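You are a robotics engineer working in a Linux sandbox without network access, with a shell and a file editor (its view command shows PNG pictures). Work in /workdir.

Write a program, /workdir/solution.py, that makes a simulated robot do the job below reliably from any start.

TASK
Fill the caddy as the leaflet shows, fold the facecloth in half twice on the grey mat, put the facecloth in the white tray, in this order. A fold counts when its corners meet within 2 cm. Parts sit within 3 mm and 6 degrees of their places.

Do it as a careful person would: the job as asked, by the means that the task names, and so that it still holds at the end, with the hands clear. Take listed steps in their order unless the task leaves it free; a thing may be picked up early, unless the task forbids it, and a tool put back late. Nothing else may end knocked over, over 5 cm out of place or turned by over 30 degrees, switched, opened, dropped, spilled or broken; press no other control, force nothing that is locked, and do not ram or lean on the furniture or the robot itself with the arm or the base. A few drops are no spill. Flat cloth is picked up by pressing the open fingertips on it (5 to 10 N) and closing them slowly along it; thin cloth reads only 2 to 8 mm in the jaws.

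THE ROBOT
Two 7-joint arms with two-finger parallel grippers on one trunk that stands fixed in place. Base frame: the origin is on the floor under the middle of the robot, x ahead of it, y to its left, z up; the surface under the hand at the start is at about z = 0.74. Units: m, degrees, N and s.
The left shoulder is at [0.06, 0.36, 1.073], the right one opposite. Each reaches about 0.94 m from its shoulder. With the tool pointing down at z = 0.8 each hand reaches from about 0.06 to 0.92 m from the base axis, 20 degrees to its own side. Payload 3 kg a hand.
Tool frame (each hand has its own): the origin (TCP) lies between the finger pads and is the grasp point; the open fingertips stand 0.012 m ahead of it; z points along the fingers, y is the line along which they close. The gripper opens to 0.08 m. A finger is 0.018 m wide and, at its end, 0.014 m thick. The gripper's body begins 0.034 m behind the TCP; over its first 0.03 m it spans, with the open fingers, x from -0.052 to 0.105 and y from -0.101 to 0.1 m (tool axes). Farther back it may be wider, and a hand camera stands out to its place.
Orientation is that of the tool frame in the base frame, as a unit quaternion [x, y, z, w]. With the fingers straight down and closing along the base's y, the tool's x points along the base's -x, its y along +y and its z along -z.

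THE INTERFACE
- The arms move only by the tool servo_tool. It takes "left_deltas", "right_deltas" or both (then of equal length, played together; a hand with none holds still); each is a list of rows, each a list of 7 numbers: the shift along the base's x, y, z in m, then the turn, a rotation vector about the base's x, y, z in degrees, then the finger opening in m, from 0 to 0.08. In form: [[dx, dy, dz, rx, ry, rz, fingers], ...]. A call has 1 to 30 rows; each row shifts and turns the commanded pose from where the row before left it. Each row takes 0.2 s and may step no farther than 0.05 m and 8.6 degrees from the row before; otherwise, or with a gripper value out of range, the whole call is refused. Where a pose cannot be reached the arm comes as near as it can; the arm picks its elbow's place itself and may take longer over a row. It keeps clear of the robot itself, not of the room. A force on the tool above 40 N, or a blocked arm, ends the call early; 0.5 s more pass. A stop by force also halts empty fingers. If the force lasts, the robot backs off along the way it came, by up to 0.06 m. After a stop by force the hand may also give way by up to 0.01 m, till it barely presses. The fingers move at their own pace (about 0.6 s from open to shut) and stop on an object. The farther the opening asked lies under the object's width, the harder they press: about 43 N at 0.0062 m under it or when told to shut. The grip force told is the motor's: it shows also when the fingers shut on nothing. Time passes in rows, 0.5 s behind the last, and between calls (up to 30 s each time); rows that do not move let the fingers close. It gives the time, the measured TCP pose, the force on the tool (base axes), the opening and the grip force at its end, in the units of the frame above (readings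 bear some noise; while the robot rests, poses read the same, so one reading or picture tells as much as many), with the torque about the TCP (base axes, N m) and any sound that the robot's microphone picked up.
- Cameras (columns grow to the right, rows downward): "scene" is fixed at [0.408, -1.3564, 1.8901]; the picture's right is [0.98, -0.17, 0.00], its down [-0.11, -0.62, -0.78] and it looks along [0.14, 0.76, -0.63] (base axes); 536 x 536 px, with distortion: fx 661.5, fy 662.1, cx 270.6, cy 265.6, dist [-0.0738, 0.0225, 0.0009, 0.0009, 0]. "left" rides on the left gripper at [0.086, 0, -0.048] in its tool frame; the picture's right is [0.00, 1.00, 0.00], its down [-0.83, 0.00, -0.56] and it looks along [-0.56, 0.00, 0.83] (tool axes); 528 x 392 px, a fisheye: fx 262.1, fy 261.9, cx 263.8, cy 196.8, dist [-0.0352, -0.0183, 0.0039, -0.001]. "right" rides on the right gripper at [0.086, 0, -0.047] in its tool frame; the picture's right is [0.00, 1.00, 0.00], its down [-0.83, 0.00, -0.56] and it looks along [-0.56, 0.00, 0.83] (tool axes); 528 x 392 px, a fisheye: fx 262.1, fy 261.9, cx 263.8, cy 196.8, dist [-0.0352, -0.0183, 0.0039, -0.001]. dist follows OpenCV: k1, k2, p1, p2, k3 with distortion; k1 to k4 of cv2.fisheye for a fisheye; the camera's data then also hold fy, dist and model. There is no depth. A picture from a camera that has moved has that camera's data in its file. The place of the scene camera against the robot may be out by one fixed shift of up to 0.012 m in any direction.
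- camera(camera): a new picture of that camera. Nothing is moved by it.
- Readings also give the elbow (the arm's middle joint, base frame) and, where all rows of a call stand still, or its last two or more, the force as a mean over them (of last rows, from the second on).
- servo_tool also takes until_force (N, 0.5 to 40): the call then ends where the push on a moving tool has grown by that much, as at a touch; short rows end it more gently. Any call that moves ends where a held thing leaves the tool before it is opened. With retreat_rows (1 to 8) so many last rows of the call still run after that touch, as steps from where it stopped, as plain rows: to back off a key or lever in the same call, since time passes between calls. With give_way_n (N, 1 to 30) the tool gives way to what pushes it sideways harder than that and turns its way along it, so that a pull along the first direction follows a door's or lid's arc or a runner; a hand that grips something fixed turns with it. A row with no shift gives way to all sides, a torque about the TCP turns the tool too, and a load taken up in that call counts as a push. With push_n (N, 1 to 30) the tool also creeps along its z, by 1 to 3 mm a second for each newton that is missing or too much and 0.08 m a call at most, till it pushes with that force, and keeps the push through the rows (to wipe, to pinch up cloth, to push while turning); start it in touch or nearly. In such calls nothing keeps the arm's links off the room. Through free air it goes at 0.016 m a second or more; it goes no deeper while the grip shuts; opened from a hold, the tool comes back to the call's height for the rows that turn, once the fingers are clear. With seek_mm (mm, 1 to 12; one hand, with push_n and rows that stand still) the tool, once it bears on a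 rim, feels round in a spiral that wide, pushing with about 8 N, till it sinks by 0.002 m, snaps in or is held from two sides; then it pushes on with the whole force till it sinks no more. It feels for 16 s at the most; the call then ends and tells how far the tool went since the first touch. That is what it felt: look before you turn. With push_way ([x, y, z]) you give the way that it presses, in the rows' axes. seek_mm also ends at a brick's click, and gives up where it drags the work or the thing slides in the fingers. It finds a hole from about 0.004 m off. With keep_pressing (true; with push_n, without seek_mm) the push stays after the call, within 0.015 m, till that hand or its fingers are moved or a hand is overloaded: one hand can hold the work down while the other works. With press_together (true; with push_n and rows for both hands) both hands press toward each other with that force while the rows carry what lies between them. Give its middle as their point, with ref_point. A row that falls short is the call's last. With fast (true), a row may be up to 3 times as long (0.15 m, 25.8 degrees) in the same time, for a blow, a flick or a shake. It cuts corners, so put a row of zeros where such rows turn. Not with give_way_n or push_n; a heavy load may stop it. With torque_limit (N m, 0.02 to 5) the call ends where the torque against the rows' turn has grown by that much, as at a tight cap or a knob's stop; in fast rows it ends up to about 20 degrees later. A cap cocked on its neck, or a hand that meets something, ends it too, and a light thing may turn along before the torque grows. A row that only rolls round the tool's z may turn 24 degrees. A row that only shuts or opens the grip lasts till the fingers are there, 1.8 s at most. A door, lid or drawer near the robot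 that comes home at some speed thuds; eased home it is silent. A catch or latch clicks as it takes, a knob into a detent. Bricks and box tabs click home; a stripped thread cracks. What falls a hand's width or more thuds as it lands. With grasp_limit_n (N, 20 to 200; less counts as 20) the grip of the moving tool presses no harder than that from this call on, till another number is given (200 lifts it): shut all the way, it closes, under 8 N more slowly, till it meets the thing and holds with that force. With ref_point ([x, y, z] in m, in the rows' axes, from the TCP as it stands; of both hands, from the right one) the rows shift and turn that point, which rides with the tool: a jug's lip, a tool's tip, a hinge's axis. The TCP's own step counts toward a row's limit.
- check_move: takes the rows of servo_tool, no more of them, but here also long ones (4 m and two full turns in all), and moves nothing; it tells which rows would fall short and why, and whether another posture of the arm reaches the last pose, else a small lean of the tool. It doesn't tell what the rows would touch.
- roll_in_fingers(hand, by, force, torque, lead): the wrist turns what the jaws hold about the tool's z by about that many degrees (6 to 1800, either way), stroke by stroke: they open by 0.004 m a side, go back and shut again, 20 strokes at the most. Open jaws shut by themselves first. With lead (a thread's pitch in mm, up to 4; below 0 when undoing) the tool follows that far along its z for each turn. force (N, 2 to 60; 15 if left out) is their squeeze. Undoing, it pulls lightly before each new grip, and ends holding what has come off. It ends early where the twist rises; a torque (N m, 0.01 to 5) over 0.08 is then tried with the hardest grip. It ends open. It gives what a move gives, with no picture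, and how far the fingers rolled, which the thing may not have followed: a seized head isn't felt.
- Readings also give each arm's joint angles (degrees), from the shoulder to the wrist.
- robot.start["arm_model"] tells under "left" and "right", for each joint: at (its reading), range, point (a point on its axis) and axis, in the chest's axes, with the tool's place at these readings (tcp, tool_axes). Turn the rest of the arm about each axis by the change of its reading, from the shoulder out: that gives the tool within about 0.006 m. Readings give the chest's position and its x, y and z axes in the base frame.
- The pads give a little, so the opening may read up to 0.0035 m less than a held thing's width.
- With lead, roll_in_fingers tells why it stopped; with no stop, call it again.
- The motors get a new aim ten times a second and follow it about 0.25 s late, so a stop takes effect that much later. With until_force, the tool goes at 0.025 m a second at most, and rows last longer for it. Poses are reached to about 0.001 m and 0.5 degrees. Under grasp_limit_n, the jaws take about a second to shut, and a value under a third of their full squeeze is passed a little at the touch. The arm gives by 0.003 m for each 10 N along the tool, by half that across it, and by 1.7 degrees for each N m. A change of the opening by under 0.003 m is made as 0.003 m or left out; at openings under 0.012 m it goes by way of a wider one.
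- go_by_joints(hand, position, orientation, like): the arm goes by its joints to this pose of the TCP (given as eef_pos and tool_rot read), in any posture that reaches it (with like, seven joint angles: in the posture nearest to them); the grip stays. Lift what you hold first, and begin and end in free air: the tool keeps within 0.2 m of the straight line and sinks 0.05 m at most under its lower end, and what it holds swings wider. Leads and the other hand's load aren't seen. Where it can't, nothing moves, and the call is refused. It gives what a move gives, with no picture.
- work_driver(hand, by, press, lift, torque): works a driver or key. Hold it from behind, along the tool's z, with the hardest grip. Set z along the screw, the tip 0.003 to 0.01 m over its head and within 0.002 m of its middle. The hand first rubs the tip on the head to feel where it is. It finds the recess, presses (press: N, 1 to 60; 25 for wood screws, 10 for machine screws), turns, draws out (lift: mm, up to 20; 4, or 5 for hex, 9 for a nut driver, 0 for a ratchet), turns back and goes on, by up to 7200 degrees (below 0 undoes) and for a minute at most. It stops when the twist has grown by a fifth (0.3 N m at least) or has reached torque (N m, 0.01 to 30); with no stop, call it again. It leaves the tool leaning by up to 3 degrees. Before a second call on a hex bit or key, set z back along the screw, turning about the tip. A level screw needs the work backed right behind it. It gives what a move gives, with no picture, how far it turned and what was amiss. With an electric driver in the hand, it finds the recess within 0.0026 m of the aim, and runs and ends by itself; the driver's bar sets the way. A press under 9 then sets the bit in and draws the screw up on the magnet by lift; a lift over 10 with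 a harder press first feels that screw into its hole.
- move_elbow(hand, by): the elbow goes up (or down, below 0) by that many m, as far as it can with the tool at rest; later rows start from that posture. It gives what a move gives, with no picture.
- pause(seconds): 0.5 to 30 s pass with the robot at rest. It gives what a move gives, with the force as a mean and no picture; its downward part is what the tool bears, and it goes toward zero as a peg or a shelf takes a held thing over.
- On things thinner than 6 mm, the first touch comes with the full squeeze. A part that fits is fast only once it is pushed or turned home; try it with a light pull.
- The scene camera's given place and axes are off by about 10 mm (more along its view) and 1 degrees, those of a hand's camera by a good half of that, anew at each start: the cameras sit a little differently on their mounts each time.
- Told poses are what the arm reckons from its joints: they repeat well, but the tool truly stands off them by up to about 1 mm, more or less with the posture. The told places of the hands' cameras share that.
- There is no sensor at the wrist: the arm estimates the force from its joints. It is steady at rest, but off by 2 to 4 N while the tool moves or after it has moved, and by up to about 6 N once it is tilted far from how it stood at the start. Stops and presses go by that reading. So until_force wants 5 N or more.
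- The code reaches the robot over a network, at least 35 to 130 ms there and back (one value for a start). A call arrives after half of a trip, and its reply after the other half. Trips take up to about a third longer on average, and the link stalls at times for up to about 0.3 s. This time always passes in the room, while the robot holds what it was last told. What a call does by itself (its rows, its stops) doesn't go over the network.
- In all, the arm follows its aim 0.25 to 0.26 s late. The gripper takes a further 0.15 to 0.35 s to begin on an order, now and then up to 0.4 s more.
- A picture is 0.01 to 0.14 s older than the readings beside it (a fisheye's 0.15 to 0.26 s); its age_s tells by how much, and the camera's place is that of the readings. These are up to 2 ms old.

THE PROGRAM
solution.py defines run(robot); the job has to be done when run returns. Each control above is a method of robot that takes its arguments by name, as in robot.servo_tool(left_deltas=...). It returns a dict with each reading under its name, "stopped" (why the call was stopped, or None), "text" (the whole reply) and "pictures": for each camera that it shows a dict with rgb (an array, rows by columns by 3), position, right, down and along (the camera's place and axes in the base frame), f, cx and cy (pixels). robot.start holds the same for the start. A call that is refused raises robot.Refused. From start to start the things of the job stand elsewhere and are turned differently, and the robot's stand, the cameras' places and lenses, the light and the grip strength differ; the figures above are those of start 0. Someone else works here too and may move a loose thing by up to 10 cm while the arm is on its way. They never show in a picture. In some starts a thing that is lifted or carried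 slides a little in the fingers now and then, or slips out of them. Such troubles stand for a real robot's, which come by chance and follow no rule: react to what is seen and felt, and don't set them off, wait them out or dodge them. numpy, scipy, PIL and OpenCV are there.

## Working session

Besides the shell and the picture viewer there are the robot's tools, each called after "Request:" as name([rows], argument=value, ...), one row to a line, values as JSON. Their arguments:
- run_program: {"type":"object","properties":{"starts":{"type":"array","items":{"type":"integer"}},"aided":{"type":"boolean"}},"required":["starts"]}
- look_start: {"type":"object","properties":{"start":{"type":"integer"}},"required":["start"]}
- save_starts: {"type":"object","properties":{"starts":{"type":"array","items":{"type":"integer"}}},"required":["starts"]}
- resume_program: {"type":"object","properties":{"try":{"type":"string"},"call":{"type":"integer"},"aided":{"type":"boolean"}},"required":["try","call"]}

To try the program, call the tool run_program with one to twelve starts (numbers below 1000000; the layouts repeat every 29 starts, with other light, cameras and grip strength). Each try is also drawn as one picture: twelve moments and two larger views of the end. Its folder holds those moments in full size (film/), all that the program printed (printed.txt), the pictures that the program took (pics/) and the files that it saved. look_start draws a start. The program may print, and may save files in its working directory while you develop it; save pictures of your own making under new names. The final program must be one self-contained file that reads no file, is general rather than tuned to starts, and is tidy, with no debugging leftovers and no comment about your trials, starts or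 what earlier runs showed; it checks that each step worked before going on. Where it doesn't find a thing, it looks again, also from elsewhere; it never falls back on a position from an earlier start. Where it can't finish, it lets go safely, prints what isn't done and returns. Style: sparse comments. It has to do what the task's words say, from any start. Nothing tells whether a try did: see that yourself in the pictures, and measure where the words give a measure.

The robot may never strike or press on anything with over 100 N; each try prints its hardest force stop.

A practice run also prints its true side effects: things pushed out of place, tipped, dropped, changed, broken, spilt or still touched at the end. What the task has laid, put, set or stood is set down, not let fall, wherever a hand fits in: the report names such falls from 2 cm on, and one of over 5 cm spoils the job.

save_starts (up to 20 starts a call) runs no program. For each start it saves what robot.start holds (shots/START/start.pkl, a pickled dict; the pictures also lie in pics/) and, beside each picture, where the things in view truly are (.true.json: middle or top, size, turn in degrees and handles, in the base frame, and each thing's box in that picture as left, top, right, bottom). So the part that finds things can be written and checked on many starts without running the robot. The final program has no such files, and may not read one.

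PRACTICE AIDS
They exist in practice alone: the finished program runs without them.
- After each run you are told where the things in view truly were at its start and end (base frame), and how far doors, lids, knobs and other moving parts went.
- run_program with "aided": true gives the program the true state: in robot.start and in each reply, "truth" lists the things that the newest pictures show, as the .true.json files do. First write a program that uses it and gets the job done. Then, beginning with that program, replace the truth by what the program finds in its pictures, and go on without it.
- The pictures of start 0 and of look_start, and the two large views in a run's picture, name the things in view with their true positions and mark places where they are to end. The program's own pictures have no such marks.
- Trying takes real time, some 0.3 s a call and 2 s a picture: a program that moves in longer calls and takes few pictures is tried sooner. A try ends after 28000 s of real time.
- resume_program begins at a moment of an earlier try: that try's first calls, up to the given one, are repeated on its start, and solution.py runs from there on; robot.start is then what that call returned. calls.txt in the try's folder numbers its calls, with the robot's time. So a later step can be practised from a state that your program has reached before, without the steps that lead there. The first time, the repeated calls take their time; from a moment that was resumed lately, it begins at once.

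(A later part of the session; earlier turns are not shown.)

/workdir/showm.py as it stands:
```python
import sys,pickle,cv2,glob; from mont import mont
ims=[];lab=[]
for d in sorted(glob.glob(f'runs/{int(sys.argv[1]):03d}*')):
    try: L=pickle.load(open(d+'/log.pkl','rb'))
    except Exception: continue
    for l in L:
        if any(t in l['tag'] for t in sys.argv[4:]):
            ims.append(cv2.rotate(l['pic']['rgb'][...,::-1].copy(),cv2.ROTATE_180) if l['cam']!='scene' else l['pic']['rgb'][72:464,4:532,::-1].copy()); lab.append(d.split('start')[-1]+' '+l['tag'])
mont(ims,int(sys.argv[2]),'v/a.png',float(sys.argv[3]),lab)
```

View /workdir/v/a.png

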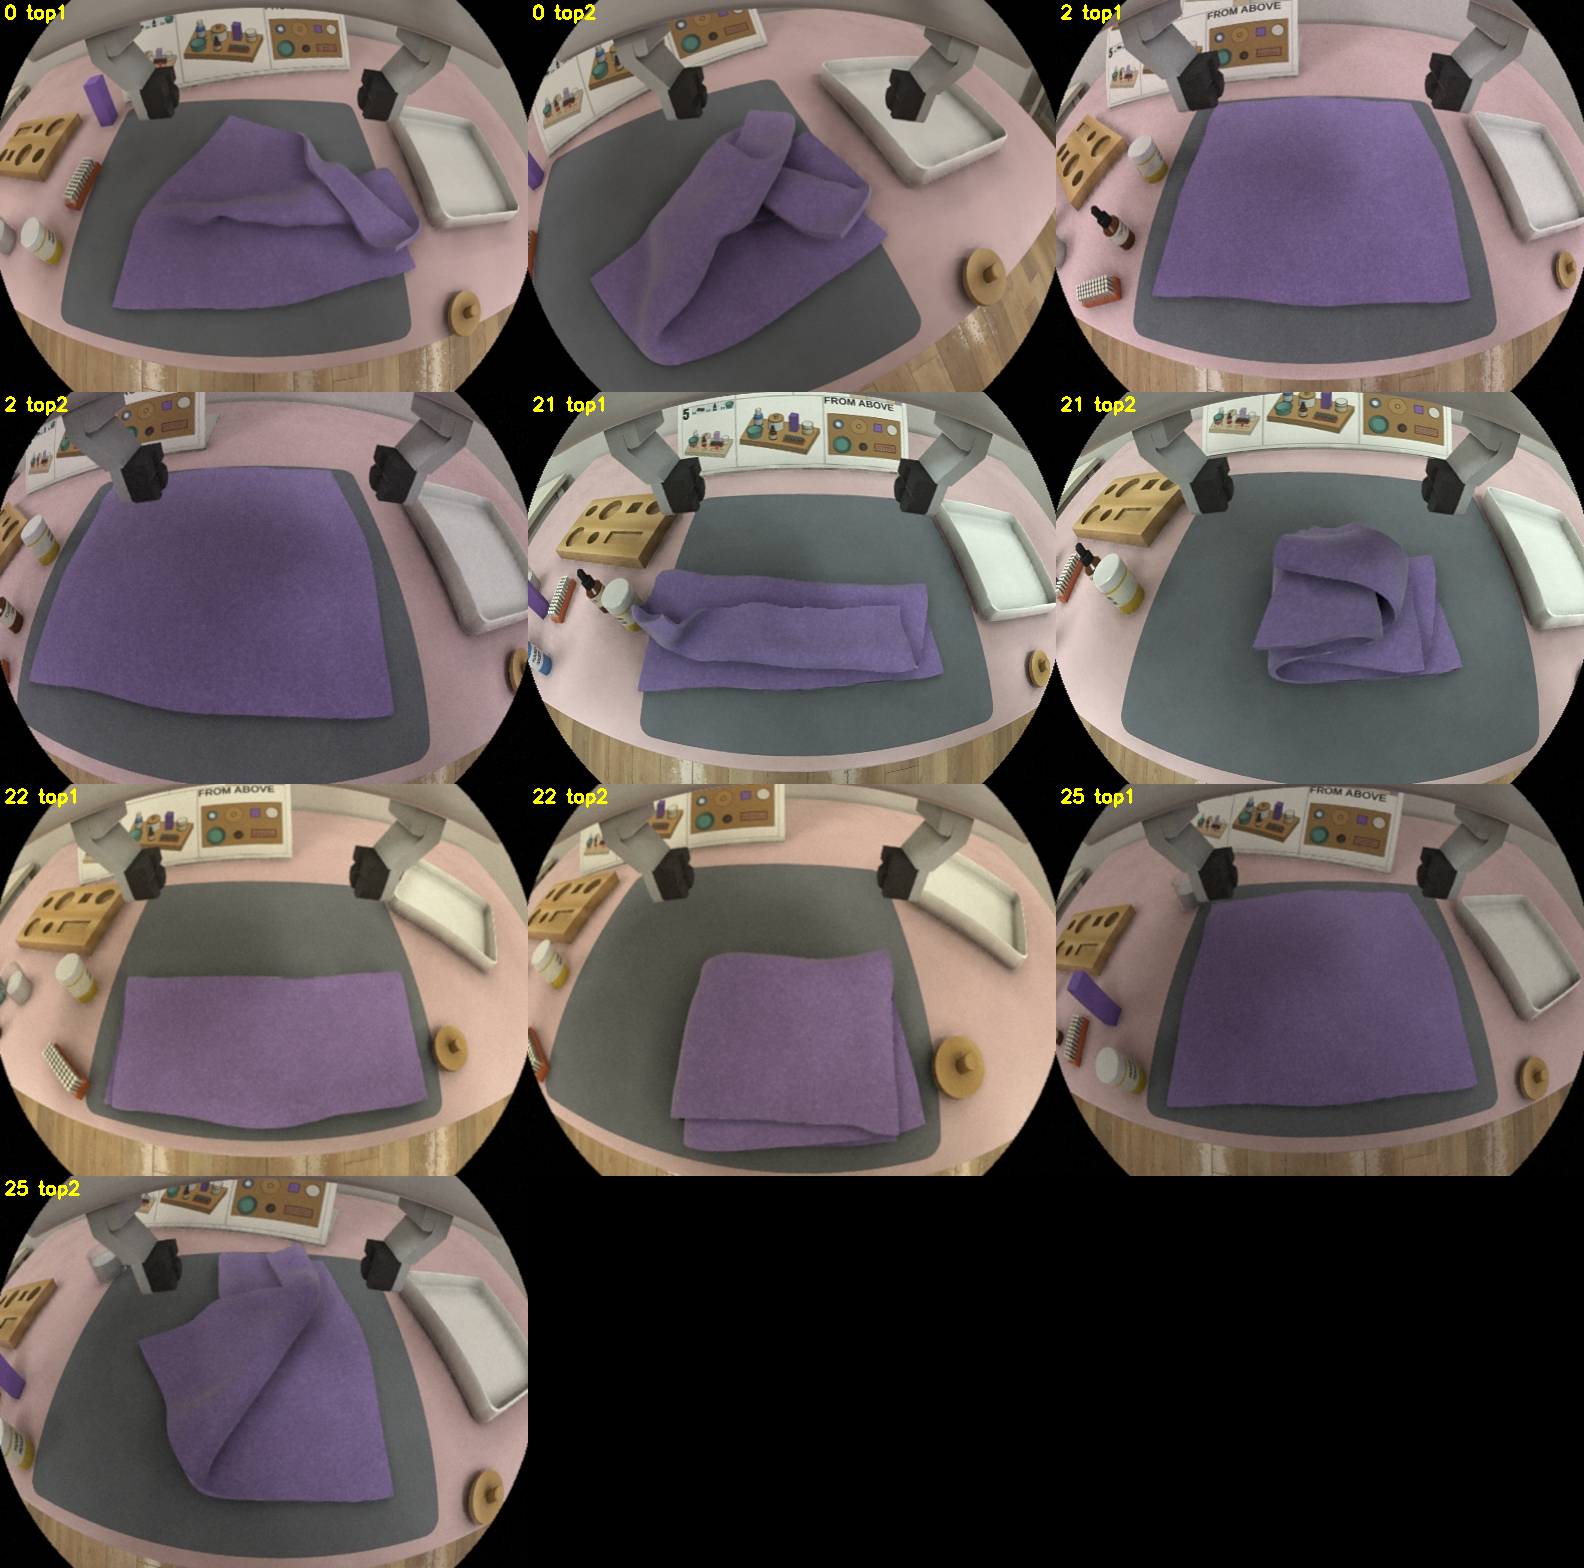

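```bash
cd /workdir; for s in 2 22 25; do echo == $s; grep -E "^VAR|^pinch|^PULL|STOP" runs/012_start$s/out.txt | cut -c1-150; done; python3 showm.py 12 4 0.7 "pinched 0.06 1" "pinched 0.06 0.5"
```

```text
== 2
VAR 0.06 0.012 0 7
pinch left 0.0599 [0.8117, 0.0889, 0.756] 0.0076 4.1 [-1.5, 1.4, 6.2] None
pinch right 0.0599 [0.813, -0.1318, 0.7563] 0.0084 5.4 [0.5, 2.2, 7.3] None
PULL [0.2, 1.1, 3.2, 4.8, 8.1, 10.6, 14.3] [0.005, 0.0042]
VAR 0.05 0.022 1 9
pinch left 0.0498 [0.8003, 0.076, 0.7561] 0.0048 36.6 [1.8, 2.7, 10.2] None
pinch right 0.0498 [0.7843, -0.1026, 0.7564] 0.005 5.3 [2.5, -4.9, 9.5] None
STOP stopped in row 5 (right hand): the held thing left the tool; the commanded pose is now the measured one
PULL [] [0.0048, 0.0]
VAR 0.045 0.012 0 7
pinch left 0.0448 [0.8265, 0.1031, 0.7561] 0.0064 6.4 [-0.3, -0.2, 7.6] None
pinch right 0.0451 [0.8183, -0.1237, 0.7562] 0.007 4.1 [-2.2, 1.2, 6.3] None
STOP stopped in row 4 (right hand): the held thing left the tool; the commanded pose is now the measured one
PULL [] [0.0062, 0.0]
VAR 0.06 0.012 0.5 9
pinch left 0.0602 [0.8166, 0.0981, 0.756] 0.005 34.0 [1.2, 4.2, 8.2] None
pinch right 0.0596 [0.8218, -0.0993, 0.7562] 0.0048 35.7 [1.7, -2.6, 8.6] None
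PULL [0.1, 0.4, 0.2, 1.8, 4.2, 7.2, 10.8, 13.3, 15.2] [0.005, 0.0053]
VAR 0.06 0.012 1 7
pinch left 0.0599 [0.7966, 0.0949, 0.756] 0.0073 3.6 [1.3, 2.5, 7.0] None
pinch right 0.0596 [0.8142, -0.0858, 0.7562] 0.0076 4.2 [2.0, -3.2, 6.8] None
STOP stopped in row 3 (left hand): the held thing left the tool; the commanded pose is now the measured one
PULL [-0.8, -0.5, -0.8, -0.2, -0.2, 1.2, 3.2, 5.0, 6.9, 9.2, 11.0, 13.8, -1.1] [0.0, 0.0045]
VAR 0.045 0.012 1 7
pinch left 0.0451 [0.8022, 0.0848, 0.7566] 0.0028 35.6 [0.3, 2.3, 5.6] None
pinch right 0.0445 [0.7932, -0.1189, 0.7561] 0.0034 36.4 [2.3, -3.8, 6.9] None
PULL [-0.7, 0.0, -0.7, -0.7, -0.6, -1.1, -0.4, 0.0, 0.4, 1.7, 3.9, 2.1, 3.0, 4.8] [0.0028, 0.0028]
== 22
VAR 0.045 0.012 1 7
pinch left 0.0451 [0.7639, 0.0553, 0.7575] 0.0062 3.5 [2.0, 1.1, 7.4] None
pinch right 0.0451 [0.779, -0.1582, 0.7564] 0.0043 25.0 [0.6, -4.1, 6.9] None
STOP stopped in row 3 (left hand): the held thing left the tool; the commanded pose is now the measured one
PULL [-1.1, -1.0, -1.0, -0.8, 0.2, 2.2, 3.8, 6.2, 8.1, 10.3, -1.1] [0.0, 0.0043]
VAR 0.06 0.012 1 7
pinch left 0.0599 [0.7583, 0.0071, 0.7574] 0.0073 3.8 [2.2, 0.3, 6.4] None
pinch right 0.0597 [0.7639, -0.1599, 0.7565] 0.0073 5.7 [0.2, -2.9, 6.4] None
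PULL [-0.1, 0.0, 0.3, 0.6, 0.3, 0.8, 0.0, 0.6, 1.2, 3.1, 5.1, 6.4, 7.7, 9.2] [0.0076, 0.0084]
VAR 0.06 0.012 0.5 9
pinch left 0.0599 [0.7491, 0.0277, 0.7571] 0.0076 15.7 [2.3, 2.1, 10.2] None
pinch right 0.0602 [0.7451, -0.1726, 0.7564] 0.0073 4.8 [-0.7, -6.5, 7.4] None
PULL [-0.7, -0.3, 0.2, 1.0, 2.9, 4.9, 6.9, 10.1, 12.3, 12.8, 16.4] [0.0078, 0.0062]
VAR 0.045 0.012 0 7
pinch left 0.0446 [0.7761, 0.0537, 0.7572] 0.007 4.7 [-1.3, -1.8, 7.7] None
pinch right 0.0454 [0.7683, -0.1769, 0.7565] 0.0062 4.5 [-1.6, -1.7, 6.6] None
STOP stopped in row 3 (right hand): the held thing left the tool; the commanded pose is now the measured one
PULL [-0.5, -0.2, 0.8, 3.5, 4.8, 6.5, 8.0, 7.1, -0.3, -0.3] [0.0065, 0.0]
VAR 0.05 0.022 1 9
pinch left 0.0497 [0.7538, 0.0601, 0.7575] 0.0078 5.7 [1.2, 2.0, 8.4] None
pinch right 0.05 [0.7778, -0.1191, 0.7565] 0.0067 3.2 [0.6, -4.8, 8.5] None
PULL [0.4, 0.5, 0.4, 0.2, -0.1, 0.2, 0.4, 0.8, 1.1, 0.6, 2.1, 4.0, 6.1, 9.0] [0.0084, 0.0027]
VAR 0.06 0.012 0 7
pinch left 0.0597 [0.7739, 0.0746, 0.7572] 0.0084 4.4 [-1.4, -1.7, 6.5] None
pinch right 0.0602 [0.8089, -0.1247, 0.756] 0.0078 6.2 [-3.4, 3.6, 7.8] None
PULL [1.4, 3.5, 4.8, 7.8, 5.1, 8.9, 11.5, 14.6] [0.0059, 0.0081]
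== 25
VAR 0.06 0.012 0.5 9
pinch left 0.06 [0.7684, -0.0035, 0.7562] 0.0068 3.8 [2.4, 2.7, 9.1] None
pinch right 0.06 [0.7896, -0.2098, 0.7571] 0.0066 4.4 [1.1, -1.7, 9.0] None
PULL [-0.8, -0.3, 2.0, 3.0, 4.7, 5.3, 5.8, 6.6, 8.9, 10.3, 4.0, 3.6, 6.1, 8.6] [0.0028, 0.0072]
VAR 0.045 0.012 0 7
pinch left 0.0446 [0.7982, -0.0083, 0.771] 0.0446 0.1 [1.1, -0.5, 0.0] None
pinch right 0.0444 [0.7894, -0.2421, 0.7571] 0.007 3.9 [-1.2, 0.1, 7.2] None
PULL [] [0.0, 0.0064]
VAR 0.05 0.022 1 9
pinch left 0.0496 [0.7927, -0.0231, 0.7811] 0.0496 0.0 [0.1, 0.6, 1.1] None
pinch right 0.0504 [0.775, -0.2286, 0.7576] 0.0068 3.8 [2.8, -3.0, 9.5] None
PULL [] [0.0, 0.0062]
VAR 0.06 0.012 0 7
pinch left 0.0604 [0.7928, -0.0286, 0.7954] 0.0604 0.1 [-1.3, 0.1, 1.7] None
pinch right 0.0602 [0.7982, -0.2488, 0.7576] 0.007 7.1 [0.0, 0.4, 7.9] None
PULL [] [0.0, 0.0066]
VAR 0.045 0.012 1 7
pinch left 0.0452 [0.7919, -0.0329, 0.8039] 0.0452 0.2 [0.1, 0.4, 0.7] None
pinch right 0.0446 [0.8023, -0.2534, 0.7574] 0.0064 5.6 [1.1, -3.3, 6.1] None
PULL [] [0.0, 0.0042]
VAR 0.06 0.012 1 7
pinch left 0.06 [0.7891, -0.038, 0.8059] 0.06 0.1 [0.1, -0.2, 1.3] None
pinch right 0.0602 [0.7885, -0.2386, 0.7574] 0.0076 4.2 [0.9, -2.3, 7.1] None
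PULL [] [0.0, 0.0072]
```

View /workdir/v/a.png

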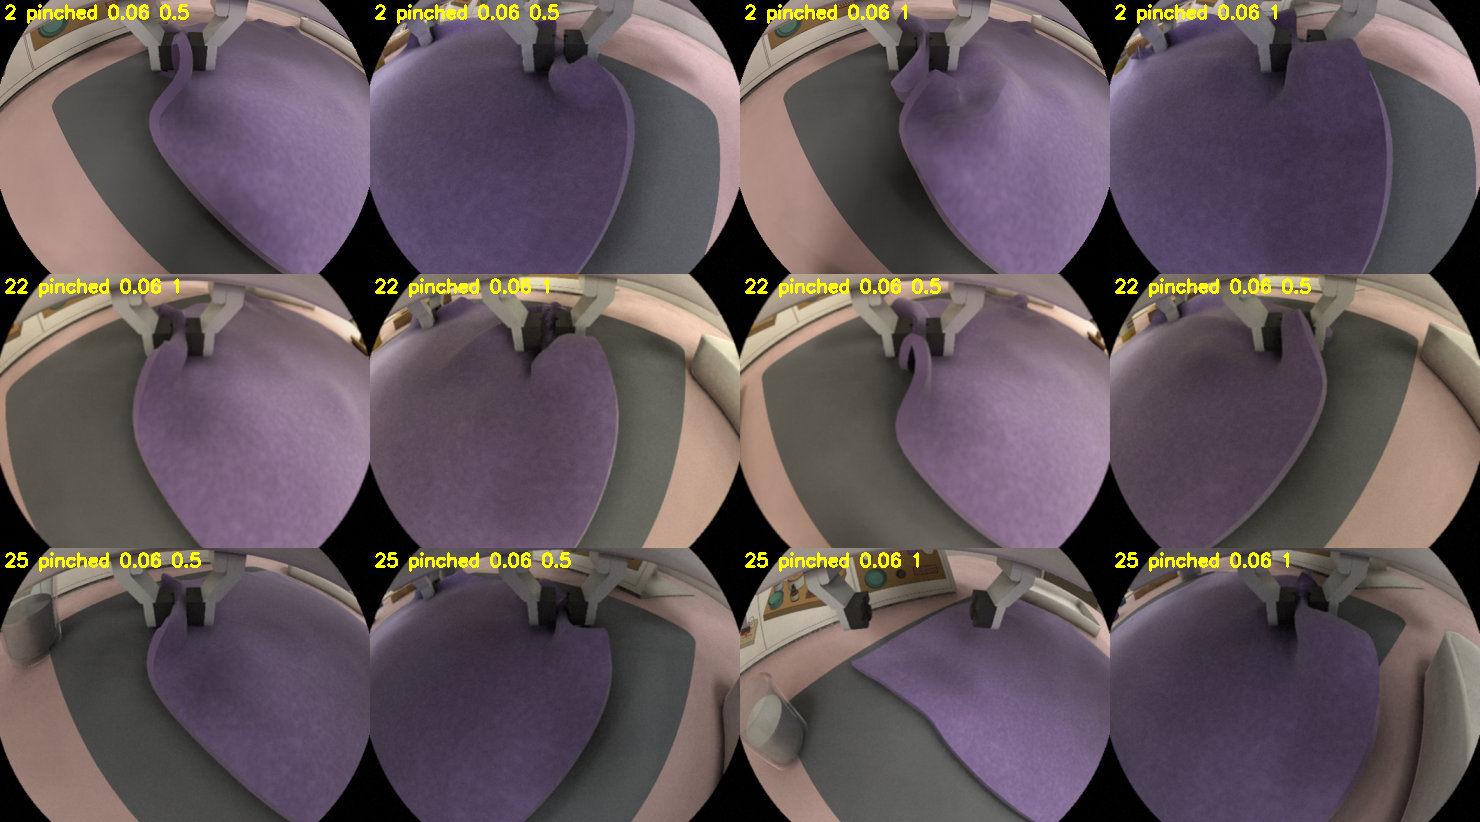

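```bash
cd /workdir; cat > xb2.py <<'E'
import numpy as np, cv2, pickle, builtins
from scipy.spatial.transform import Rotation as Rot
def print(*a): builtins.print(*a,file=open("out.txt","a"))
HANDS=('left','right'); SIDE={'left':1,'right':-1}
DOWN=Rot.from_quat([0,1,0,0])
def ori(yaw=0,pitch=0,roll=0):
    return Rot.from_euler('ZYX',[yaw,-pitch,roll],degrees=True)*DOWN
def unit(v): return np.asarray(v,float)/np.linalg.norm(v)
def at(p,z): return np.array([p[0],p[1],z])
def stretch(h,p,q):
    z=q.apply([0,0,1]); d=np.asarray(p)-0.207*z-[0.06,0.36*SIDE[h],1.073]
    a=d@z; return np.hypot(a,np.linalg.norm(d-a*z)-0.088)
def lean(h,p,yaw,lo=0):
    for k in range(lo,31):
        if stretch(h,p,ori(yaw,k))<=0.706: return k
    return 30
class R:
    def __init__(s,robot):
        s.r=robot; s.st=robot.start; s.log=[]; s.T={}; s.upd(s.st); s.cmd={}; s.op={}
        for h in HANDS: s.sync(h); s.op[h]=0.0 if s.st[h+'_grip_force']>10 else s.st[h+'_opening']
    def upd(s,a):
        for t in a.get('truth') or []:
            if isinstance(t,dict): s.T[t['name']]=t
    def meas(s,h): return np.array(s.st[h+'_eef_pos']),Rot.from_quat(s.st[h+'_tool_rot'])
    def sync(s,h): s.cmd[h]=s.meas(h)
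    def move(s,paths,step=0.04,rest=0,quiet=False,**k):
        rows={h:[] for h in paths}
        for leg in zip(*paths.values()):
            D={}
            for h,(p,q,o) in zip(paths,leg):
                p0,q0=s.cmd[h]; p=p0 if p is None else np.array(p,float); q=q0 if q is None else q
                if o is not None: s.op[h]=o
                D[h]=(p-p0,(q*q0.inv()).as_rotvec(degrees=True)); s.cmd[h]=(p,q)
            n=int(max(1,*[np.ceil(max(np.linalg.norm(d)/step,np.linalg.norm(v)/8)) for d,v in D.values()]))
            for h,(d,v) in D.items(): rows[h]+=[[*(d/n),*(v/n),min(s.op[h],0.08)]]*n
        for h in paths: rows[h]+=[[0]*6+[min(s.op[h],0.08)]]*rest
        for i in range(0,len(rows[h]),30):
            s.st=s.r.servo_tool(**{h+'_deltas':rows[h][i:i+30] for h in paths},**k)
            if s.st['stopped']: break
        out=''
        for h in paths:
            e=s.meas(h)[0]-s.cmd[h][0]
            out+=f" {h[0]} {np.round(s.cmd[h][0],3)} e{np.round(e*1000,1)} F{s.st[h+'_contact_force']} op{s.st[h+'_opening']} g{s.st[h+'_grip_force']}"
            if s.st['stopped'] or 'push_n' in k or (np.linalg.norm(e)>0.0015 and abs(s.st[h+'_contact_force'][2])<4.5): s.sync(h)
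        if not quiet: print(round(s.st['time'],1),out,(s.st['stopped'] or '')[:70])
        return s.st['stopped']
    def go(s,h,p=None,q=None,op=None,**k): return s.move({h:[(p,q,op)]},**k)
    def pic(s,c,tag=''):
        a=s.r.camera(camera=c); s.upd(a)
        s.log.append(dict(tag=tag,cam=c,pic=a['pictures'][c],st={k:v for k,v in s.st.items() if k not in('pictures','truth')},truth=a.get('truth')))
        pickle.dump(s.log,open('log.pkl','wb'))
        return a['pictures'][c]
def corners(r):
    t=r.T['facecloth']; return np.array(t['own_corners'])[:,:2]
def show(r,tag):
    t=r.T['facecloth']; c=corners(r)
    print('##',tag,np.round(c*1000).astype(int).tolist(),'top',t['top_z'],'open',t['lies_open'],'| pairs',np.round((c[[3,2]]-c[[0,1]])*1000).tolist(),'max',round(1000*max(np.linalg.norm(a-b) for a in c for b in c)))
def quad(r):
    c=corners(r); ce=c.mean(0)
    far=c[c[:,0]>ce[0]]; far=far[np.argsort(-far[:,1])]; near=c[c[:,0]<ce[0]]; near=near[np.argsort(-near[:,1])]
    ex=unit(far.mean(0)-near.mean(0)); ey=np.array([-ex[1],ex[0]]); yaw=np.degrees(np.arctan2(ex[1],ex[0]))
    return dict(left=far[0],right=far[1]),dict(left=near[0],right=near[1]),ex,ey,yaw
def touch(r,P,Q,w,z=0.766):
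    r.move({h:[(at(P[h],0.86),Q[h],w),(at(P[h],z+0.02),None,None)] for h in P})
    r.move({h:[(at(P[h],z),None,None)] for h in P},step=0.01)
def pinch(r,P,Q,w,shift,f=9,n=8,z=0.766):
    touch(r,P,Q,w,z)
    r.move({h:[(None,None,w)]*6 for h in P},push_n=f,push_way=[0,0,-1])
    r.move({h:[(None,None,w)]+[(r.cmd[h][0]+at(shift[h],0)*max(i-1,0)/n,None,w*max(0,1-i/n)) for i in range(1,n+2)]+[(None,None,0)]*3 for h in P},push_n=f,push_way=[0,0,-1])
    r.move({h:[(None,None,0)] for h in P})
def top(r,tag,y=None):
    y=r.T['facecloth']['centre'][1] if y is None else y
    r.move({'left':[(r.cmd['left'][0]*[1,1,0]+[0,0,0.93],None,None),([0.5,0.38,0.97],ori(0),0.08)],'right':[(r.cmd['right'][0]*[1,1,0]+[0,0,0.93],None,None),([0.64,y,0.93],ori(0),0.08)]},rest=2); r.pic('right',tag); show(r,tag)
def drag(r):
    far,near,ex,ey,yaw=quad(r); m=np.array(r.T['grey mat']['top'][:2])
    c=(sum(far.values())+sum(near.values()))/4; goal=m+[-0.02,-0.03]
    P={h:near[h]+ex*0.035-SIDE[h]*ey*0.035 for h in HANDS}
    E={h:goal+[(P[h]-c)@ex,(P[h]-c)@ey] for h in HANDS}
    print('drag',np.round(goal-c,3),round(yaw,1))
    touch(r,P,{h:ori(yaw-45*SIDE[h]) for h in P},0.012)
    r.move({h:[(None,None,None)]*6 for h in P},push_n=6)
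    r.move({h:[(at(E[h],r.cmd[h][0][2]),ori(-45*SIDE[h]),None)] for h in P},step=0.005,rest=2,push_n=6)
    print('goal',np.round(goal*1000))
def fold1(r,w,ins,sh,short,sweep,land=172,H=0.10):
    far,near,ex,ey,yaw=quad(r)
    d={h:unit(-ex-SIDE[h]*ey) for h in HANDS}
    P={h:far[h]+d[h]*(ins+w/2) for h in HANDS}
    L={h:lean(h,at(P[h],0.755),yaw-45*SIDE[h]) for h in HANDS}; print('lean',L)
    pinch(r,P,{h:ori(yaw-45*SIDE[h],L[h]) for h in P},w,{h:d[h]*sh*w/2 for h in P})
    for h in P: r.pic(h,'pinched')
    show(r,'pinched')
    G={h:r.cmd[h][0][:2] for h in P}; a=short[0]
    E={h:near[h]+ex*short[0]-SIDE[h]*ey*short[1] for h in P}
    ts=[5,15,30,45,60,75,90,105,120,135,150,162,land]
    def way(h,t):
        s=np.sin(np.radians(t)); k=np.clip(t-20,0,140)/140
        return at(G[h]+(E[h]-G[h])*(1-np.cos(np.radians(t)))/2-SIDE[h]*ey*0.008*s**.5,0.757+H*s),ori(yaw-SIDE[h]*(45+k*(84 if h=='left' else 77)),L[h]*(1-k)),0
    if r.move({h:[way(h,t) for t in ts] for h in P},step=0.02,rest=2): return
    for h in P: r.pic(h,'down')
    r.move({h:[(None,None,0.035)] for h in P},rest=3)
    for h in P: r.pic(h,'open')
    if sweep: r.move({h:[(r.cmd[h][0]+at(unit(-ex+SIDE[h]*ey)*sweep,0.004),None,None)] for h in P},step=0.01)
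    r.move({h:[(r.cmd[h][0]+[0,0,0.06],None,None)] for h in P},step=0.02)
E
cat > x1.py <<'E'
def run(robot):
    r=R(robot); k=int(round(r.T['manicure caddy']['centre'][1]*1000))
    V={332:(.06,.012,.5,(.06,.035),0.04),282:(.06,.012,.5,(.06,.035),0),412:(.045,.012,.5,(.048,.028),0),342:(.045,.012,.5,(.048,.028),0.03),163:(.05,.01,1,(.052,.03),0.03),371:(.05,.01,.5,(.052,.03),0)}[k]
    print('VAR',V); show(r,'start')
    drag(r); top(r,'dragged')
    fold1(r,*V); top(r,'top1')
E
cat xb2.py x1.py > solution.py; python3 -c "import solution"; python3 - <<'E'
from xb2 import *
# check reach model against earlier numbers
for pitch,rr in ((0,.797),(20,.855),(30,.874)):
    print(stretch('left',[0.06+rr,0.36,0.757],ori(0,pitch)))
E
cat out.txt; rm out.txt
```

```text
0.7173297707470393
0.7176988429422569
0.7174277670006696
```

Request:
run_program(starts=[25,22,2,0,7,20], aided=true)

```text
start 25: the program ran to its end; ended at 41 s after 23 calls; force stops 0; side effects: none; picture: runs/013_start25/film.png
truly, at the start (base frame, m): manicure caddy middle [0.776, 0.332, 0.752], turned -97.0 degrees; hand mist bottle middle [0.64, 0.391, 0.783], turned 154.0 degrees; cotton pad jar middle [0.832, 0.083, 0.765], turned 73.0 degrees; buffer block middle [0.632, 0.154, 0.782], turned 178.0 degrees; hand balm tub middle [0.56, 0.09, 0.766], turned -67.0 degrees; finger bowl middle [0.567, 0.406, 0.757], turned 118.0 degrees; cuticle oil dropper middle [0.582, 0.29, 0.775], turned 141.0 degrees; scrubbing brush middle [0.586, 0.219, 0.752], turned -179.0 degrees; wooden jar lid middle [0.539, -0.348, 0.753], turned -177.0 degrees; facecloth middle [0.675, -0.118, 0.743], its own corners [[0.522, 0.032, 0.743], [0.535, -0.269, 0.743], [0.819, -0.262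, 0.743], [0.805, 0.038, 0.744]], 100% lying open; grey mat top [0.695, -0.11, 0.74], turned -90.0 degrees; tray top [0.731, -0.43, 0.744], turned -77.0 degrees; white tray middle [0.731, -0.43, 0.755], turned -77.0 degrees
truly, at the end (base frame, m): manicure caddy middle [0.776, 0.332, 0.752], turned -97.0 degrees; hand mist bottle middle [0.64, 0.391, 0.783], turned 154.0 degrees; cotton pad jar middle [0.829, 0.078, 0.765], turned 75.0 degrees; buffer block middle [0.632, 0.154, 0.782], turned 178.0 degrees; hand balm tub middle [0.56, 0.09, 0.766], turned -67.0 degrees; finger bowl middle [0.567, 0.406, 0.757], turned 118.0 degrees; cuticle oil dropper middle [0.582, 0.29, 0.775], turned 141.0 degrees; scrubbing brush middle [0.586, 0.219, 0.752], turned -179.0 degrees; wooden jar lid middle [0.539, -0.348, 0.753], turned -177.0 degrees; facecloth middle [0.591, -0.115, 0.746], its own corners [[0.506, 0.015, 0.743], [0.562, -0.271, 0.743], [0.537, -0.259, 0.757], [0.514, 0.027, 0.745]], 55% lying open; grey mat top [0.695, -0.11, 0.74], turned -90.0 degrees; tray top [0.731, -0.43, 0.744], turned -77.0 degrees; white tray middle [0.731, -0.43, 0.755], turned -77.0 degrees; manicure leaflet middle [1.044, -0.058, 0.873], turned -108.0 degrees

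start 22: the program ran to its end; ended at 43 s after 22 calls; force stops 0; side effects: none; picture: runs/013_start22/film.png
truly, at the start (base frame, m): manicure caddy middle [0.803, 0.282, 0.752], turned -98.0 degrees; hand mist bottle middle [0.568, 0.454, 0.783], turned 142.0 degrees; cotton pad jar middle [0.655, 0.304, 0.765], turned -156.0 degrees; buffer block middle [0.655, 0.514, 0.782], turned -157.0 degrees; hand balm tub middle [0.666, 0.158, 0.766], turned -46.0 degrees; finger bowl middle [0.646, 0.396, 0.757], turned 168.0 degrees; cuticle oil dropper middle [0.577, 0.355, 0.775], turned -82.0 degrees; scrubbing brush middle [0.562, 0.15, 0.752], turned 62.0 degrees; wooden jar lid middle [0.593, -0.258, 0.753], turned 34.0 degrees; facecloth middle [0.671, -0.061, 0.743], its own corners [[0.518, 0.089, 0.743], [0.531, -0.212, 0.743], [0.815, -0.205, 0.743], [0.801, 0.095, 0.744]], 100% lying open; grey mat top [0.695, -0.06, 0.74], turned -90.0 degrees; tray top [0.832, -0.376, 0.744], turned -127.0 degrees
truly, at the end (base frame, m): manicure caddy middle [0.803, 0.282, 0.752], turned -98.0 degrees; hand mist bottle middle [0.568, 0.454, 0.783], turned 142.0 degrees; cotton pad jar middle [0.655, 0.304, 0.765], turned -156.0 degrees; buffer block middle [0.655, 0.514, 0.782], turned -157.0 degrees; hand balm tub middle [0.666, 0.158, 0.766], turned -46.0 degrees; finger bowl middle [0.646, 0.396, 0.757], turned 168.0 degrees; cuticle oil dropper middle [0.577, 0.355, 0.775], turned -82.0 degrees; scrubbing brush middle [0.562, 0.15, 0.752], turned 62.0 degrees; wooden jar lid middle [0.593, -0.259, 0.753], turned 33.0 degrees; facecloth middle [0.611, -0.089, 0.746], its own corners [[0.535, 0.056, 0.743], [0.554, -0.237, 0.743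], [0.559, -0.23, 0.769], [0.546, 0.052, 0.749]], 51% lying open; grey mat top [0.695, -0.06, 0.74], turned -90.0 degrees; tray top [0.832, -0.376, 0.744], turned -127.0 degrees; white tray middle [0.832, -0.376, 0.755], turned -127.0 degrees; manicure leaflet middle [1.018, 0.112, 0.873], turned -87.0 degrees

start 2: the program ran to its end; ended at 38 s after 22 calls; force stops 0; side effects: none; picture: runs/013_start2/film.png
truly, at the start (base frame, m): manicure caddy middle [0.775, 0.412, 0.752], turned 62.0 degrees; hand mist bottle middle [0.627, 0.426, 0.783], turned 10.0 degrees; cotton pad jar middle [0.586, 0.359, 0.765], turned -5.0 degrees; buffer block middle [0.601, 0.509, 0.782], turned 55.0 degrees; hand balm tub middle [0.724, 0.191, 0.766], turned -52.0 degrees; finger bowl middle [0.562, 0.438, 0.757], turned -94.0 degrees; cuticle oil dropper middle [0.627, 0.201, 0.775], turned 122.0 degrees; scrubbing brush middle [0.555, 0.226, 0.752], turned -67.0 degrees; wooden jar lid middle [0.563, -0.333, 0.753], turned -173.0 degrees; facecloth middle [0.698, -0.026, 0.743], its own corners [[0.56, 0.138, 0.743], [0.544, -0.163, 0.743], [0.827, -0.184, 0.743], [0.843, 0.117, 0.744]], 100% lying open; grey mat top [0.695, -0.01, 0.74], turned -90.0 degrees; tray top [0.72, -0.344, 0.744], turned -88.0 degrees; white tray middle [0.72, -0.344, 0.755], turned -88.0 degrees
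truly, at the end (base frame, m): manicure caddy middle [0.775, 0.412, 0.752], turned 62.0 degrees; hand mist bottle middle [0.627, 0.426, 0.783], turned 10.0 degrees; cotton pad jar middle [0.586, 0.359, 0.765], turned -5.0 degrees; buffer block middle [0.601, 0.509, 0.782], turned 55.0 degrees; hand balm tub middle [0.724, 0.191, 0.766], turned -52.0 degrees; finger bowl middle [0.562, 0.438, 0.757], turned -94.0 degrees; cuticle oil dropper middle [0.627, 0.201, 0.775], turned 122.0 degrees; scrubbing brush middle [0.555, 0.226, 0.752], turned -67.0 degrees; wooden jar lid middle [0.563, -0.333, 0.753], turned -173.0 degrees; facecloth middle [0.606, -0.047, 0.746], its own corners [[0.557, 0.107, 0.743], [0.545, -0.178, 0.743], [0.525, -0.185, 0.754], [0.546, 0.101, 0.747]], 54% lying open; grey mat top [0.695, -0.01, 0.74], turned -90.0 degrees; tray top [0.72, -0.344, 0.744], turned -88.0 degrees; white tray middle [0.72, -0.344, 0.755], turned -88.0 degrees

start 0: the program ran to its end; ended at 41 s after 23 calls; force stops 0; side effects: none; picture: runs/013_start0/film.png
truly, at the start (base frame, m): manicure caddy middle [0.792, 0.342, 0.752], turned 83.0 degrees; hand mist bottle middle [0.736, 0.498, 0.783], turned 88.0 degrees; cotton pad jar middle [0.603, 0.276, 0.765], turned -163.0 degrees; buffer block middle [0.83, 0.144, 0.782], turned -1.0 degrees; hand balm tub middle [0.605, 0.152, 0.766], turned -49.0 degrees; finger bowl middle [0.561, 0.355, 0.757], turned -81.0 degrees; cuticle oil dropper middle [0.676, 0.507, 0.775], turned 61.0 degrees; scrubbing brush middle [0.7, 0.133, 0.752], turned 173.0 degrees; wooden jar lid middle [0.529, -0.31, 0.753], turned 125.0 degrees; facecloth middle [0.693, -0.086, 0.743], its own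 corners [[0.53, 0.054, 0.743], [0.563, -0.246, 0.743], [0.845, -0.221, 0.743], [0.813, 0.078, 0.744]], 100% lying open; grey mat top [0.695, -0.06, 0.74], turned -90.0 degrees; tray top [0.736, -0.393, 0.744], turned -90.0 degrees; white tray middle [0.736, -0.393, 0.755], turned -90.0 degrees
truly, at the end (base frame, m): manicure caddy middle [0.792, 0.342, 0.752], turned 83.0 degrees; hand mist bottle middle [0.736, 0.498, 0.783], turned 88.0 degrees; cotton pad jar middle [0.603, 0.276, 0.765], turned -163.0 degrees; buffer block middle [0.83, 0.144, 0.782], turned -1.0 degrees; hand balm tub middle [0.605, 0.152, 0.766], turned -49.0 degrees; finger bowl middle [0.561, 0.355, 0.757], turned -81.0 degrees; scrubbing brush middle [0.7, 0.133, 0.752], turned 173.0 degrees; wooden jar lid middle [0.529, -0.31, 0.753], turned 125.0 degrees; facecloth middle [0.596, -0.086, 0.749], its own corners [[0.521, 0.057, 0.743], [0.553, -0.238, 0.743], [0.602, -0.234, 0.756], [0.587, 0.053, 0.755]], 43% lying open; grey mat top [0.695, -0.06, 0.74], turned -90.0 degrees; tray top [0.736, -0.393, 0.744], turned -90.0 degrees; white tray middle [0.736, -0.393, 0.755], turned -90.0 degrees; manicure leaflet middle [1.023, -0.044, 0.873], turned -76.0 degrees

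start 7: the program ran to its end; ended at 42 s after 23 calls; force stops 0; side effects: none; picture: runs/013_start7/film.png
truly, at the start (base frame, m): manicure caddy middle [0.803, 0.163, 0.752], turned 81.0 degrees; hand mist bottle middle [0.731, 0.386, 0.783], turned -117.0 degrees; cotton pad jar middle [0.666, 0.211, 0.765], turned 91.0 degrees; buffer block middle [0.659, 0.341, 0.782], turned -15.0 degrees; hand balm tub middle [0.634, 0.101, 0.766], turned 119.0 degrees; finger bowl middle [0.569, 0.308, 0.757], turned 112.0 degrees; cuticle oil dropper middle [0.639, 0.275, 0.775], turned -141.0 degrees; scrubbing brush middle [0.569, 0.164, 0.752], turned -78.0 degrees; wooden jar lid middle [0.664, -0.465, 0.753], turned 122.0 degrees; facecloth middle [0.719, -0.202, 0.743], its own corners [[0.572, -0.046, 0.743], [0.573, -0.347, 0.743], [0.856, -0.352, 0.743], [0.856, -0.051, 0.744]], 100% lying open; grey mat top [0.695, -0.16, 0.74], turned -90.0 degrees; tray top [0.84, -0.488, 0.744], turned -106.0 degrees
truly, at the end (base frame, m): manicure caddy middle [0.803, 0.163, 0.752], turned 81.0 degrees; hand mist bottle middle [0.731, 0.386, 0.783], turned -117.0 degrees; cotton pad jar middle [0.666, 0.211, 0.765], turned 91.0 degrees; buffer block middle [0.659, 0.341, 0.782], turned -15.0 degrees; hand balm tub middle [0.634, 0.101, 0.766], turned 119.0 degrees; finger bowl middle [0.569, 0.308, 0.757], turned 112.0 degrees; cuticle oil dropper middle [0.639, 0.275, 0.775], turned -141.0 degrees; scrubbing brush middle [0.569, 0.164, 0.752], turned -78.0 degrees; wooden jar lid middle [0.664, -0.465, 0.753], turned 122.0 degrees; facecloth middle [0.593, -0.174, 0.748], its own corners [[0.525, -0.029, 0.743], [0.529, -0.321,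 0.743], [0.523, -0.308, 0.777], [0.612, -0.034, 0.755]], 47% lying open; grey mat top [0.695, -0.16, 0.74], turned -90.0 degrees; tray top [0.84, -0.488, 0.744], turned -106.0 degrees; white tray middle [0.84, -0.488, 0.755], turned -106.0 degrees

start 20: the program ran to its end; ended at 40 s after 22 calls; force stops 0; side effects: none; picture: runs/013_start20/film.png
truly, at the start (base frame, m): manicure caddy middle [0.846, 0.371, 0.752], turned 89.0 degrees; hand mist bottle middle [0.745, 0.457, 0.783], turned -81.0 degrees; cotton pad jar middle [0.789, 0.578, 0.765], turned 2.0 degrees; buffer block middle [0.651, 0.233, 0.782], turned -4.0 degrees; hand balm tub middle [0.715, 0.239, 0.766], turned -69.0 degrees; finger bowl middle [0.62, 0.525, 0.757], turned 3.0 degrees; cuticle oil dropper middle [0.676, 0.429, 0.775], turned 143.0 degrees; scrubbing brush middle [0.673, 0.369, 0.752], turned 167.0 degrees; wooden jar lid middle [0.614, -0.297, 0.753], turned -117.0 degrees; facecloth middle [0.769, 0.021, 0.743], its own corners [[0.63, 0.184, 0.743], [0.615, -0.117, 0.743], [0.898, -0.136, 0.743], [0.913, 0.164, 0.744]], 100% lying open; grey mat top [0.745, 0.04, 0.74], turned -90.0 degrees; tray top [0.787, -0.31, 0.744], turned -93.0 degrees
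truly, at the end (base frame, m): manicure caddy middle [0.846, 0.371, 0.752], turned 89.0 degrees; hand mist bottle middle [0.745, 0.457, 0.783], turned -81.0 degrees; cotton pad jar middle [0.789, 0.578, 0.765], turned 2.0 degrees; buffer block middle [0.651, 0.233, 0.782], turned -4.0 degrees; hand balm tub middle [0.715, 0.239, 0.766], turned -69.0 degrees; cuticle oil dropper middle [0.676, 0.429, 0.775], turned 143.0 degrees; scrubbing brush middle [0.673, 0.369, 0.752], turned 167.0 degrees; wooden jar lid middle [0.614, -0.297, 0.753], turned -117.0 degrees; facecloth middle [0.662, 0.001, 0.748], its own corners [[0.614, 0.155, 0.743], [0.595, -0.133, 0.743], [0.663, -0.1, 0.792], [0.604, 0.149, 0.746]], 49% lying open; grey mat top [0.745, 0.04, 0.74], turned -90.0 degrees; tray top [0.787, -0.31, 0.744], turned -93.0 degrees; white tray middle [0.787, -0.31, 0.755], turned -93.0 degrees
```

```bash
cd /workdir; grep -hE "^VAR|^##|^drag|^goal|^lean|stopp" runs/013_*/out.txt | cut -c1-170; cut -c1-200 runs/013_start20/out.txt; python3 showm.py 13 4 0.75 dragged top1
```

```text
VAR (0.045, 0.012, 0.5, (0.048, 0.028), 0.03)
## start [[530, 54], [563, -246], [845, -221], [813, 78]] top 0.745 open 1.0 | pairs [[283.0, 24.0], [282.0, 25.0]] max 418
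drag [-0.013 -0.006] 5.0
goal [675. -90.]
## dragged [[531, 59], [544, -242], [827, -234], [814, 67]] top 0.745 open 1.0 | pairs [[283.0, 8.0], [283.0, 8.0]] max 416
lean {'left': 4, 'right': 0}
## pinched [[540, 59], [554, -242], [805, -212], [795, 44]] top 0.758 open 0.98 | pairs [[255.0, -15.0], [251.0, 30.0]] max 379
## top1 [[521, 57], [553, -238], [602, -234], [587, 53]] top 0.765 open 0.43 | pairs [[66.0, -4.0], [49.0, 4.0]] max 302
VAR (0.045, 0.012, 0.5, (0.048, 0.028), 0)
## start [[560, 138], [544, -163], [827, -184], [843, 117]] top 0.745 open 1.0 | pairs [[283.0, -21.0], [283.0, -21.0]] max 418
drag [-0.019 -0.017] -4.2
goal [675. -40.]
## dragged [[529, 110], [536, -189], [819, -187], [813, 113]] top 0.745 open 1.0 | pairs [[284.0, 3.0], [283.0, 2.0]] max 415
lean {'left': 0, 'right': 0}
## pinched [[541, 111], [545, -190], [798, -165], [793, 90]] top 0.758 open 0.99 | pairs [[252.0, -21.0], [253.0, 25.0]] max 377
## top1 [[557, 107], [545, -178], [525, -185], [546, 101]] top 0.762 open 0.54 | pairs [[-11.0, -6.0], [-20.0, -7.0]] max 294
VAR (0.05, 0.01, 0.5, (0.052, 0.03), 0)
## start [[630, 184], [615, -117], [898, -136], [913, 164]] top 0.745 open 1.0 | pairs [[283.0, -20.0], [283.0, -19.0]] max 417
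drag [-0.039 -0.014] -3.9
goal [725.  10.]
## dragged [[581, 160], [587, -139], [870, -140], [865, 161]] top 0.745 open 1.0 | pairs [[284.0, 1.0], [283.0, -1.0]] max 417
lean {'left': 10, 'right': 14}
## pinched [[595, 162], [598, -139], [847, -116], [842, 134]] top 0.758 open 0.97 | pairs [[247.0, -28.0], [249.0, 23.0]] max 375
## top1 [[614, 155], [595, -133], [663, -100], [604, 149]] top 0.792 open 0.49 | pairs [[-10.0, -6.0], [68.0, 33.0]] max 289
VAR (0.06, 0.012, 0.5, (0.06, 0.035), 0)
## start [[518, 89], [531, -212], [815, -205], [801, 95]] top 0.745 open 1.0 | pairs [[283.0, 6.0], [284.0, 7.0]] max 418
drag [ 0.009 -0.032] 1.3
goal [675. -90.]
## dragged [[524, 59], [540, -240], [821, -215], [791, 85]] top 0.755 open 1.0 | pairs [[267.0, 26.0], [281.0, 25.0]] max 411
lean {'left': 0, 'right': 0}
## pinched [[521, 58], [551, -238], [790, -184], [767, 53]] top 0.756 open 0.96 | pairs [[246.0, -5.0], [239.0, 54.0]] max 362
## top1 [[535, 56], [554, -237], [559, -230], [546, 52]] top 0.769 open 0.51 | pairs [[11.0, -4.0], [5.0, 7.0]] max 294
VAR (0.06, 0.012, 0.5, (0.06, 0.035), 0.04)
## start [[522, 32], [535, -269], [819, -262], [805, 38]] top 0.745 open 1.0 | pairs [[283.0, 6.0], [284.0, 7.0]] max 418
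drag [ 0.005 -0.025] 1.3
goal [ 675. -140.]
## dragged [[523, 10], [539, -289], [821, -271], [798, 30]] top 0.745 open 1.0 | pairs [[275.0, 20.0], [282.0, 18.0]] max 411
lean {'left': 4, 'right': 0}
## pinched [[527, 7], [553, -292], [792, -242], [774, -3]] top 0.76 open 0.95 | pairs [[247.0, -10.0], [239.0, 50.0]] max 364
## top1 [[506, 15], [562, -271], [537, -259], [514, 27]] top 0.767 open 0.55 | pairs [[8.0, 12.0], [-25.0, 12.0]] max 302
VAR (0.05, 0.01, 1, (0.052, 0.03), 0.03)
## start [[572, -46], [573, -347], [856, -352], [856, -51]] top 0.745 open 1.0 | pairs [[284.0, -5.0], [283.0, -5.0]] max 417
drag [-0.039  0.009] -1.0
goal [ 675. -190.]
## dragged [[530, -40], [541, -341], [825, -338], [813, -36]] top 0.745 open 1.0 | pairs [[283.0, 4.0], [284.0, 3.0]] max 419
lean {'left': 21, 'right': 0}
## pinched [[537, -41], [548, -342], [794, -305], [781, -71]] top 0.759 open 0.96 | pairs [[244.0, -30.0], [246.0, 37.0]] max 368
## top1 [[525, -29], [529, -321], [523, -308], [612, -34]] top 0.778 open 0.47 | pairs [[87.0, -5.0], [-6.0, 13.0]] max 299
VAR (0.05, 0.01, 0.5, (0.052, 0.03), 0)
## start [[630, 184], [615, -117], [898, -136], [913, 164]] top 0.745 open 1.0 | pairs [[283.0, -20.0], [283.0, -19.0]] max 417
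drag [-0.039 -0.014] -3.9
3.0  l [0.663 0.147 0.786] e[ 0.6 -0.4 -0.2] F[0.5, -0.6, -0.2] op0.0121 g0.0 r [ 0.652 -0.084  0.786] e[-0.  -0.6 -0.3] F[-0.8, 1.5, -0.9] op0.0123 g0.1 
4.2  l [0.663 0.147 0.766] e[-0.3  0.6 -0.3] F[-0.4, -0.5, -0.5] op0.0121 g0.0 r [ 0.652 -0.084  0.766] e[ 0.4 -0.9 -0.6] F[-0.2, -2.4, 1.0] op0.0123 g0.0 
6.0  l [0.663 0.147 0.766] e[ 0.3  0.6 -9.5] F[-0.5, 1.6, 5.6] op0.0121 g0.1 r [ 0.652 -0.084  0.766] e[ 0.9 -0.3 -9.8] F[-3.6, -0.4, 6.1] op0.0123 g0.1 
9.1  l [0.615 0.126 0.756] e[ 1.4 -0.8  0.1] F[1.9, 0.9, 7.4] op0.0121 g0.0 r [ 0.621 -0.106  0.756] e[ 0.4  0.8 -0.1] F[0.2, -1.2, 5.6] op0.0123 g0.0 
goal [725.  10.]
12.7  l [0.5  0.38 0.97] e[-1.7  0.6 -3.4] F[0.2, -0.5, -1.5] op0.08 g0.0 r [0.64  0.021 0.93 ] e[-0.9 -1.5 -3.7] F[-0.6, 0.0, -2.1] op0.08 g0.1 
## dragged [[581, 160], [587, -139], [870, -140], [865, 161]] top 0.745 open 1.0 | pairs [[284.0, 1.0], [283.0, -1.0]] max 417
lean {'left': 10, 'right': 14}
16.2  l [0.84  0.136 0.786] e[ 0.6 -0.6  0.4] F[1.6, 0.0, -1.2] op0.05 g0.0 r [ 0.845 -0.115  0.786] e[-0.7 -0.1  0.2] F[-1.7, 0.1, -0.7] op0.05 g0.1 
17.4  l [0.84  0.136 0.766] e[ 0.1 -0.3  0.3] F[-0.9, -1.4, 0.1] op0.05 g0.1 r [ 0.845 -0.115  0.766] e[-1.  -0.2  1.2] F[-1.0, -0.8, -0.4] op0.05 g0.1 
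19.1  l [0.84  0.136 0.766] e[ 0.9  0.1 -9.5] F[-2.8, 3.8, 8.6] op0.0501 g0.0 r [ 0.844 -0.116  0.767] e[  1.1   0.  -10.3] F[-3.4, -1.7, 9.7] op0.0501 g0.3 
22.7  l [0.832 0.128 0.756] e[ 1.9 -0.9  0. ] F[2.0, 0.4, 9.2] op0.0062 g6.7 r [ 0.837 -0.107  0.757] e[1.6 0.4 0.2] F[3.5, -0.9, 8.4] op0.0058 g5.1 
23.5  l [0.834 0.127 0.756] e[0. 0. 0.] F[2.2, 0.1, 9.1] op0.0062 g7.4 r [ 0.838 -0.106  0.757] e[0. 0. 0.] F[3.8, -0.8, 8.4] op0.0058 g4.4 
## pinched [[595, 162], [598, -139], [847, -116], [842, 134]] top 0.758 open 0.97 | pairs [[247.0, -28.0], [249.0, 23.0]] max 375
29.3  l [0.634 0.127 0.771] e[-2.3 -1.1 -6.4] F[1.2, -3.6, 3.5] op0.0059 g6.3 r [ 0.64  -0.106  0.771] e[-2.2  1.9 -3.9] F[-1.1, 4.7, 6.1] op0.0032 g37.4 
32.8  l [0.632 0.126 0.764] e[-0.3 -0.9  1.2] F[0.7, 1.3, 0.9] op0.0347 g0.0 r [ 0.64  -0.106  0.771] e[-2.1  2.3 -2.5] F[-0.7, -2.1, -0.4] op0.0351 g0.0 
34.5  l [0.631 0.125 0.826] e[ 0.2  2.5 -2.9] F[-0.2, -1.3, -3.0] op0.0348 g0.0 r [ 0.638 -0.104  0.828] e[-0.7 -2.9 -4.7] F[0.4, -1.7, -1.6] op0.0352 g0.1 
39.4  l [0.5  0.38 0.97] e[1.  0.9 1. ] F[-1.5, -0.7, -1.0] op0.0795 g0.0 r [0.64 0.   0.93] e[ 1.  -0.  -0.2] F[-0.4, 0.5, -0.9] op0.08 g0.2 
## top1 [[614, 155], [595, -133], [663, -100], [604, 149]] top 0.792 open 0.49 | pairs [[-10.0, -6.0], [68.0, 33.0]] max 289
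```

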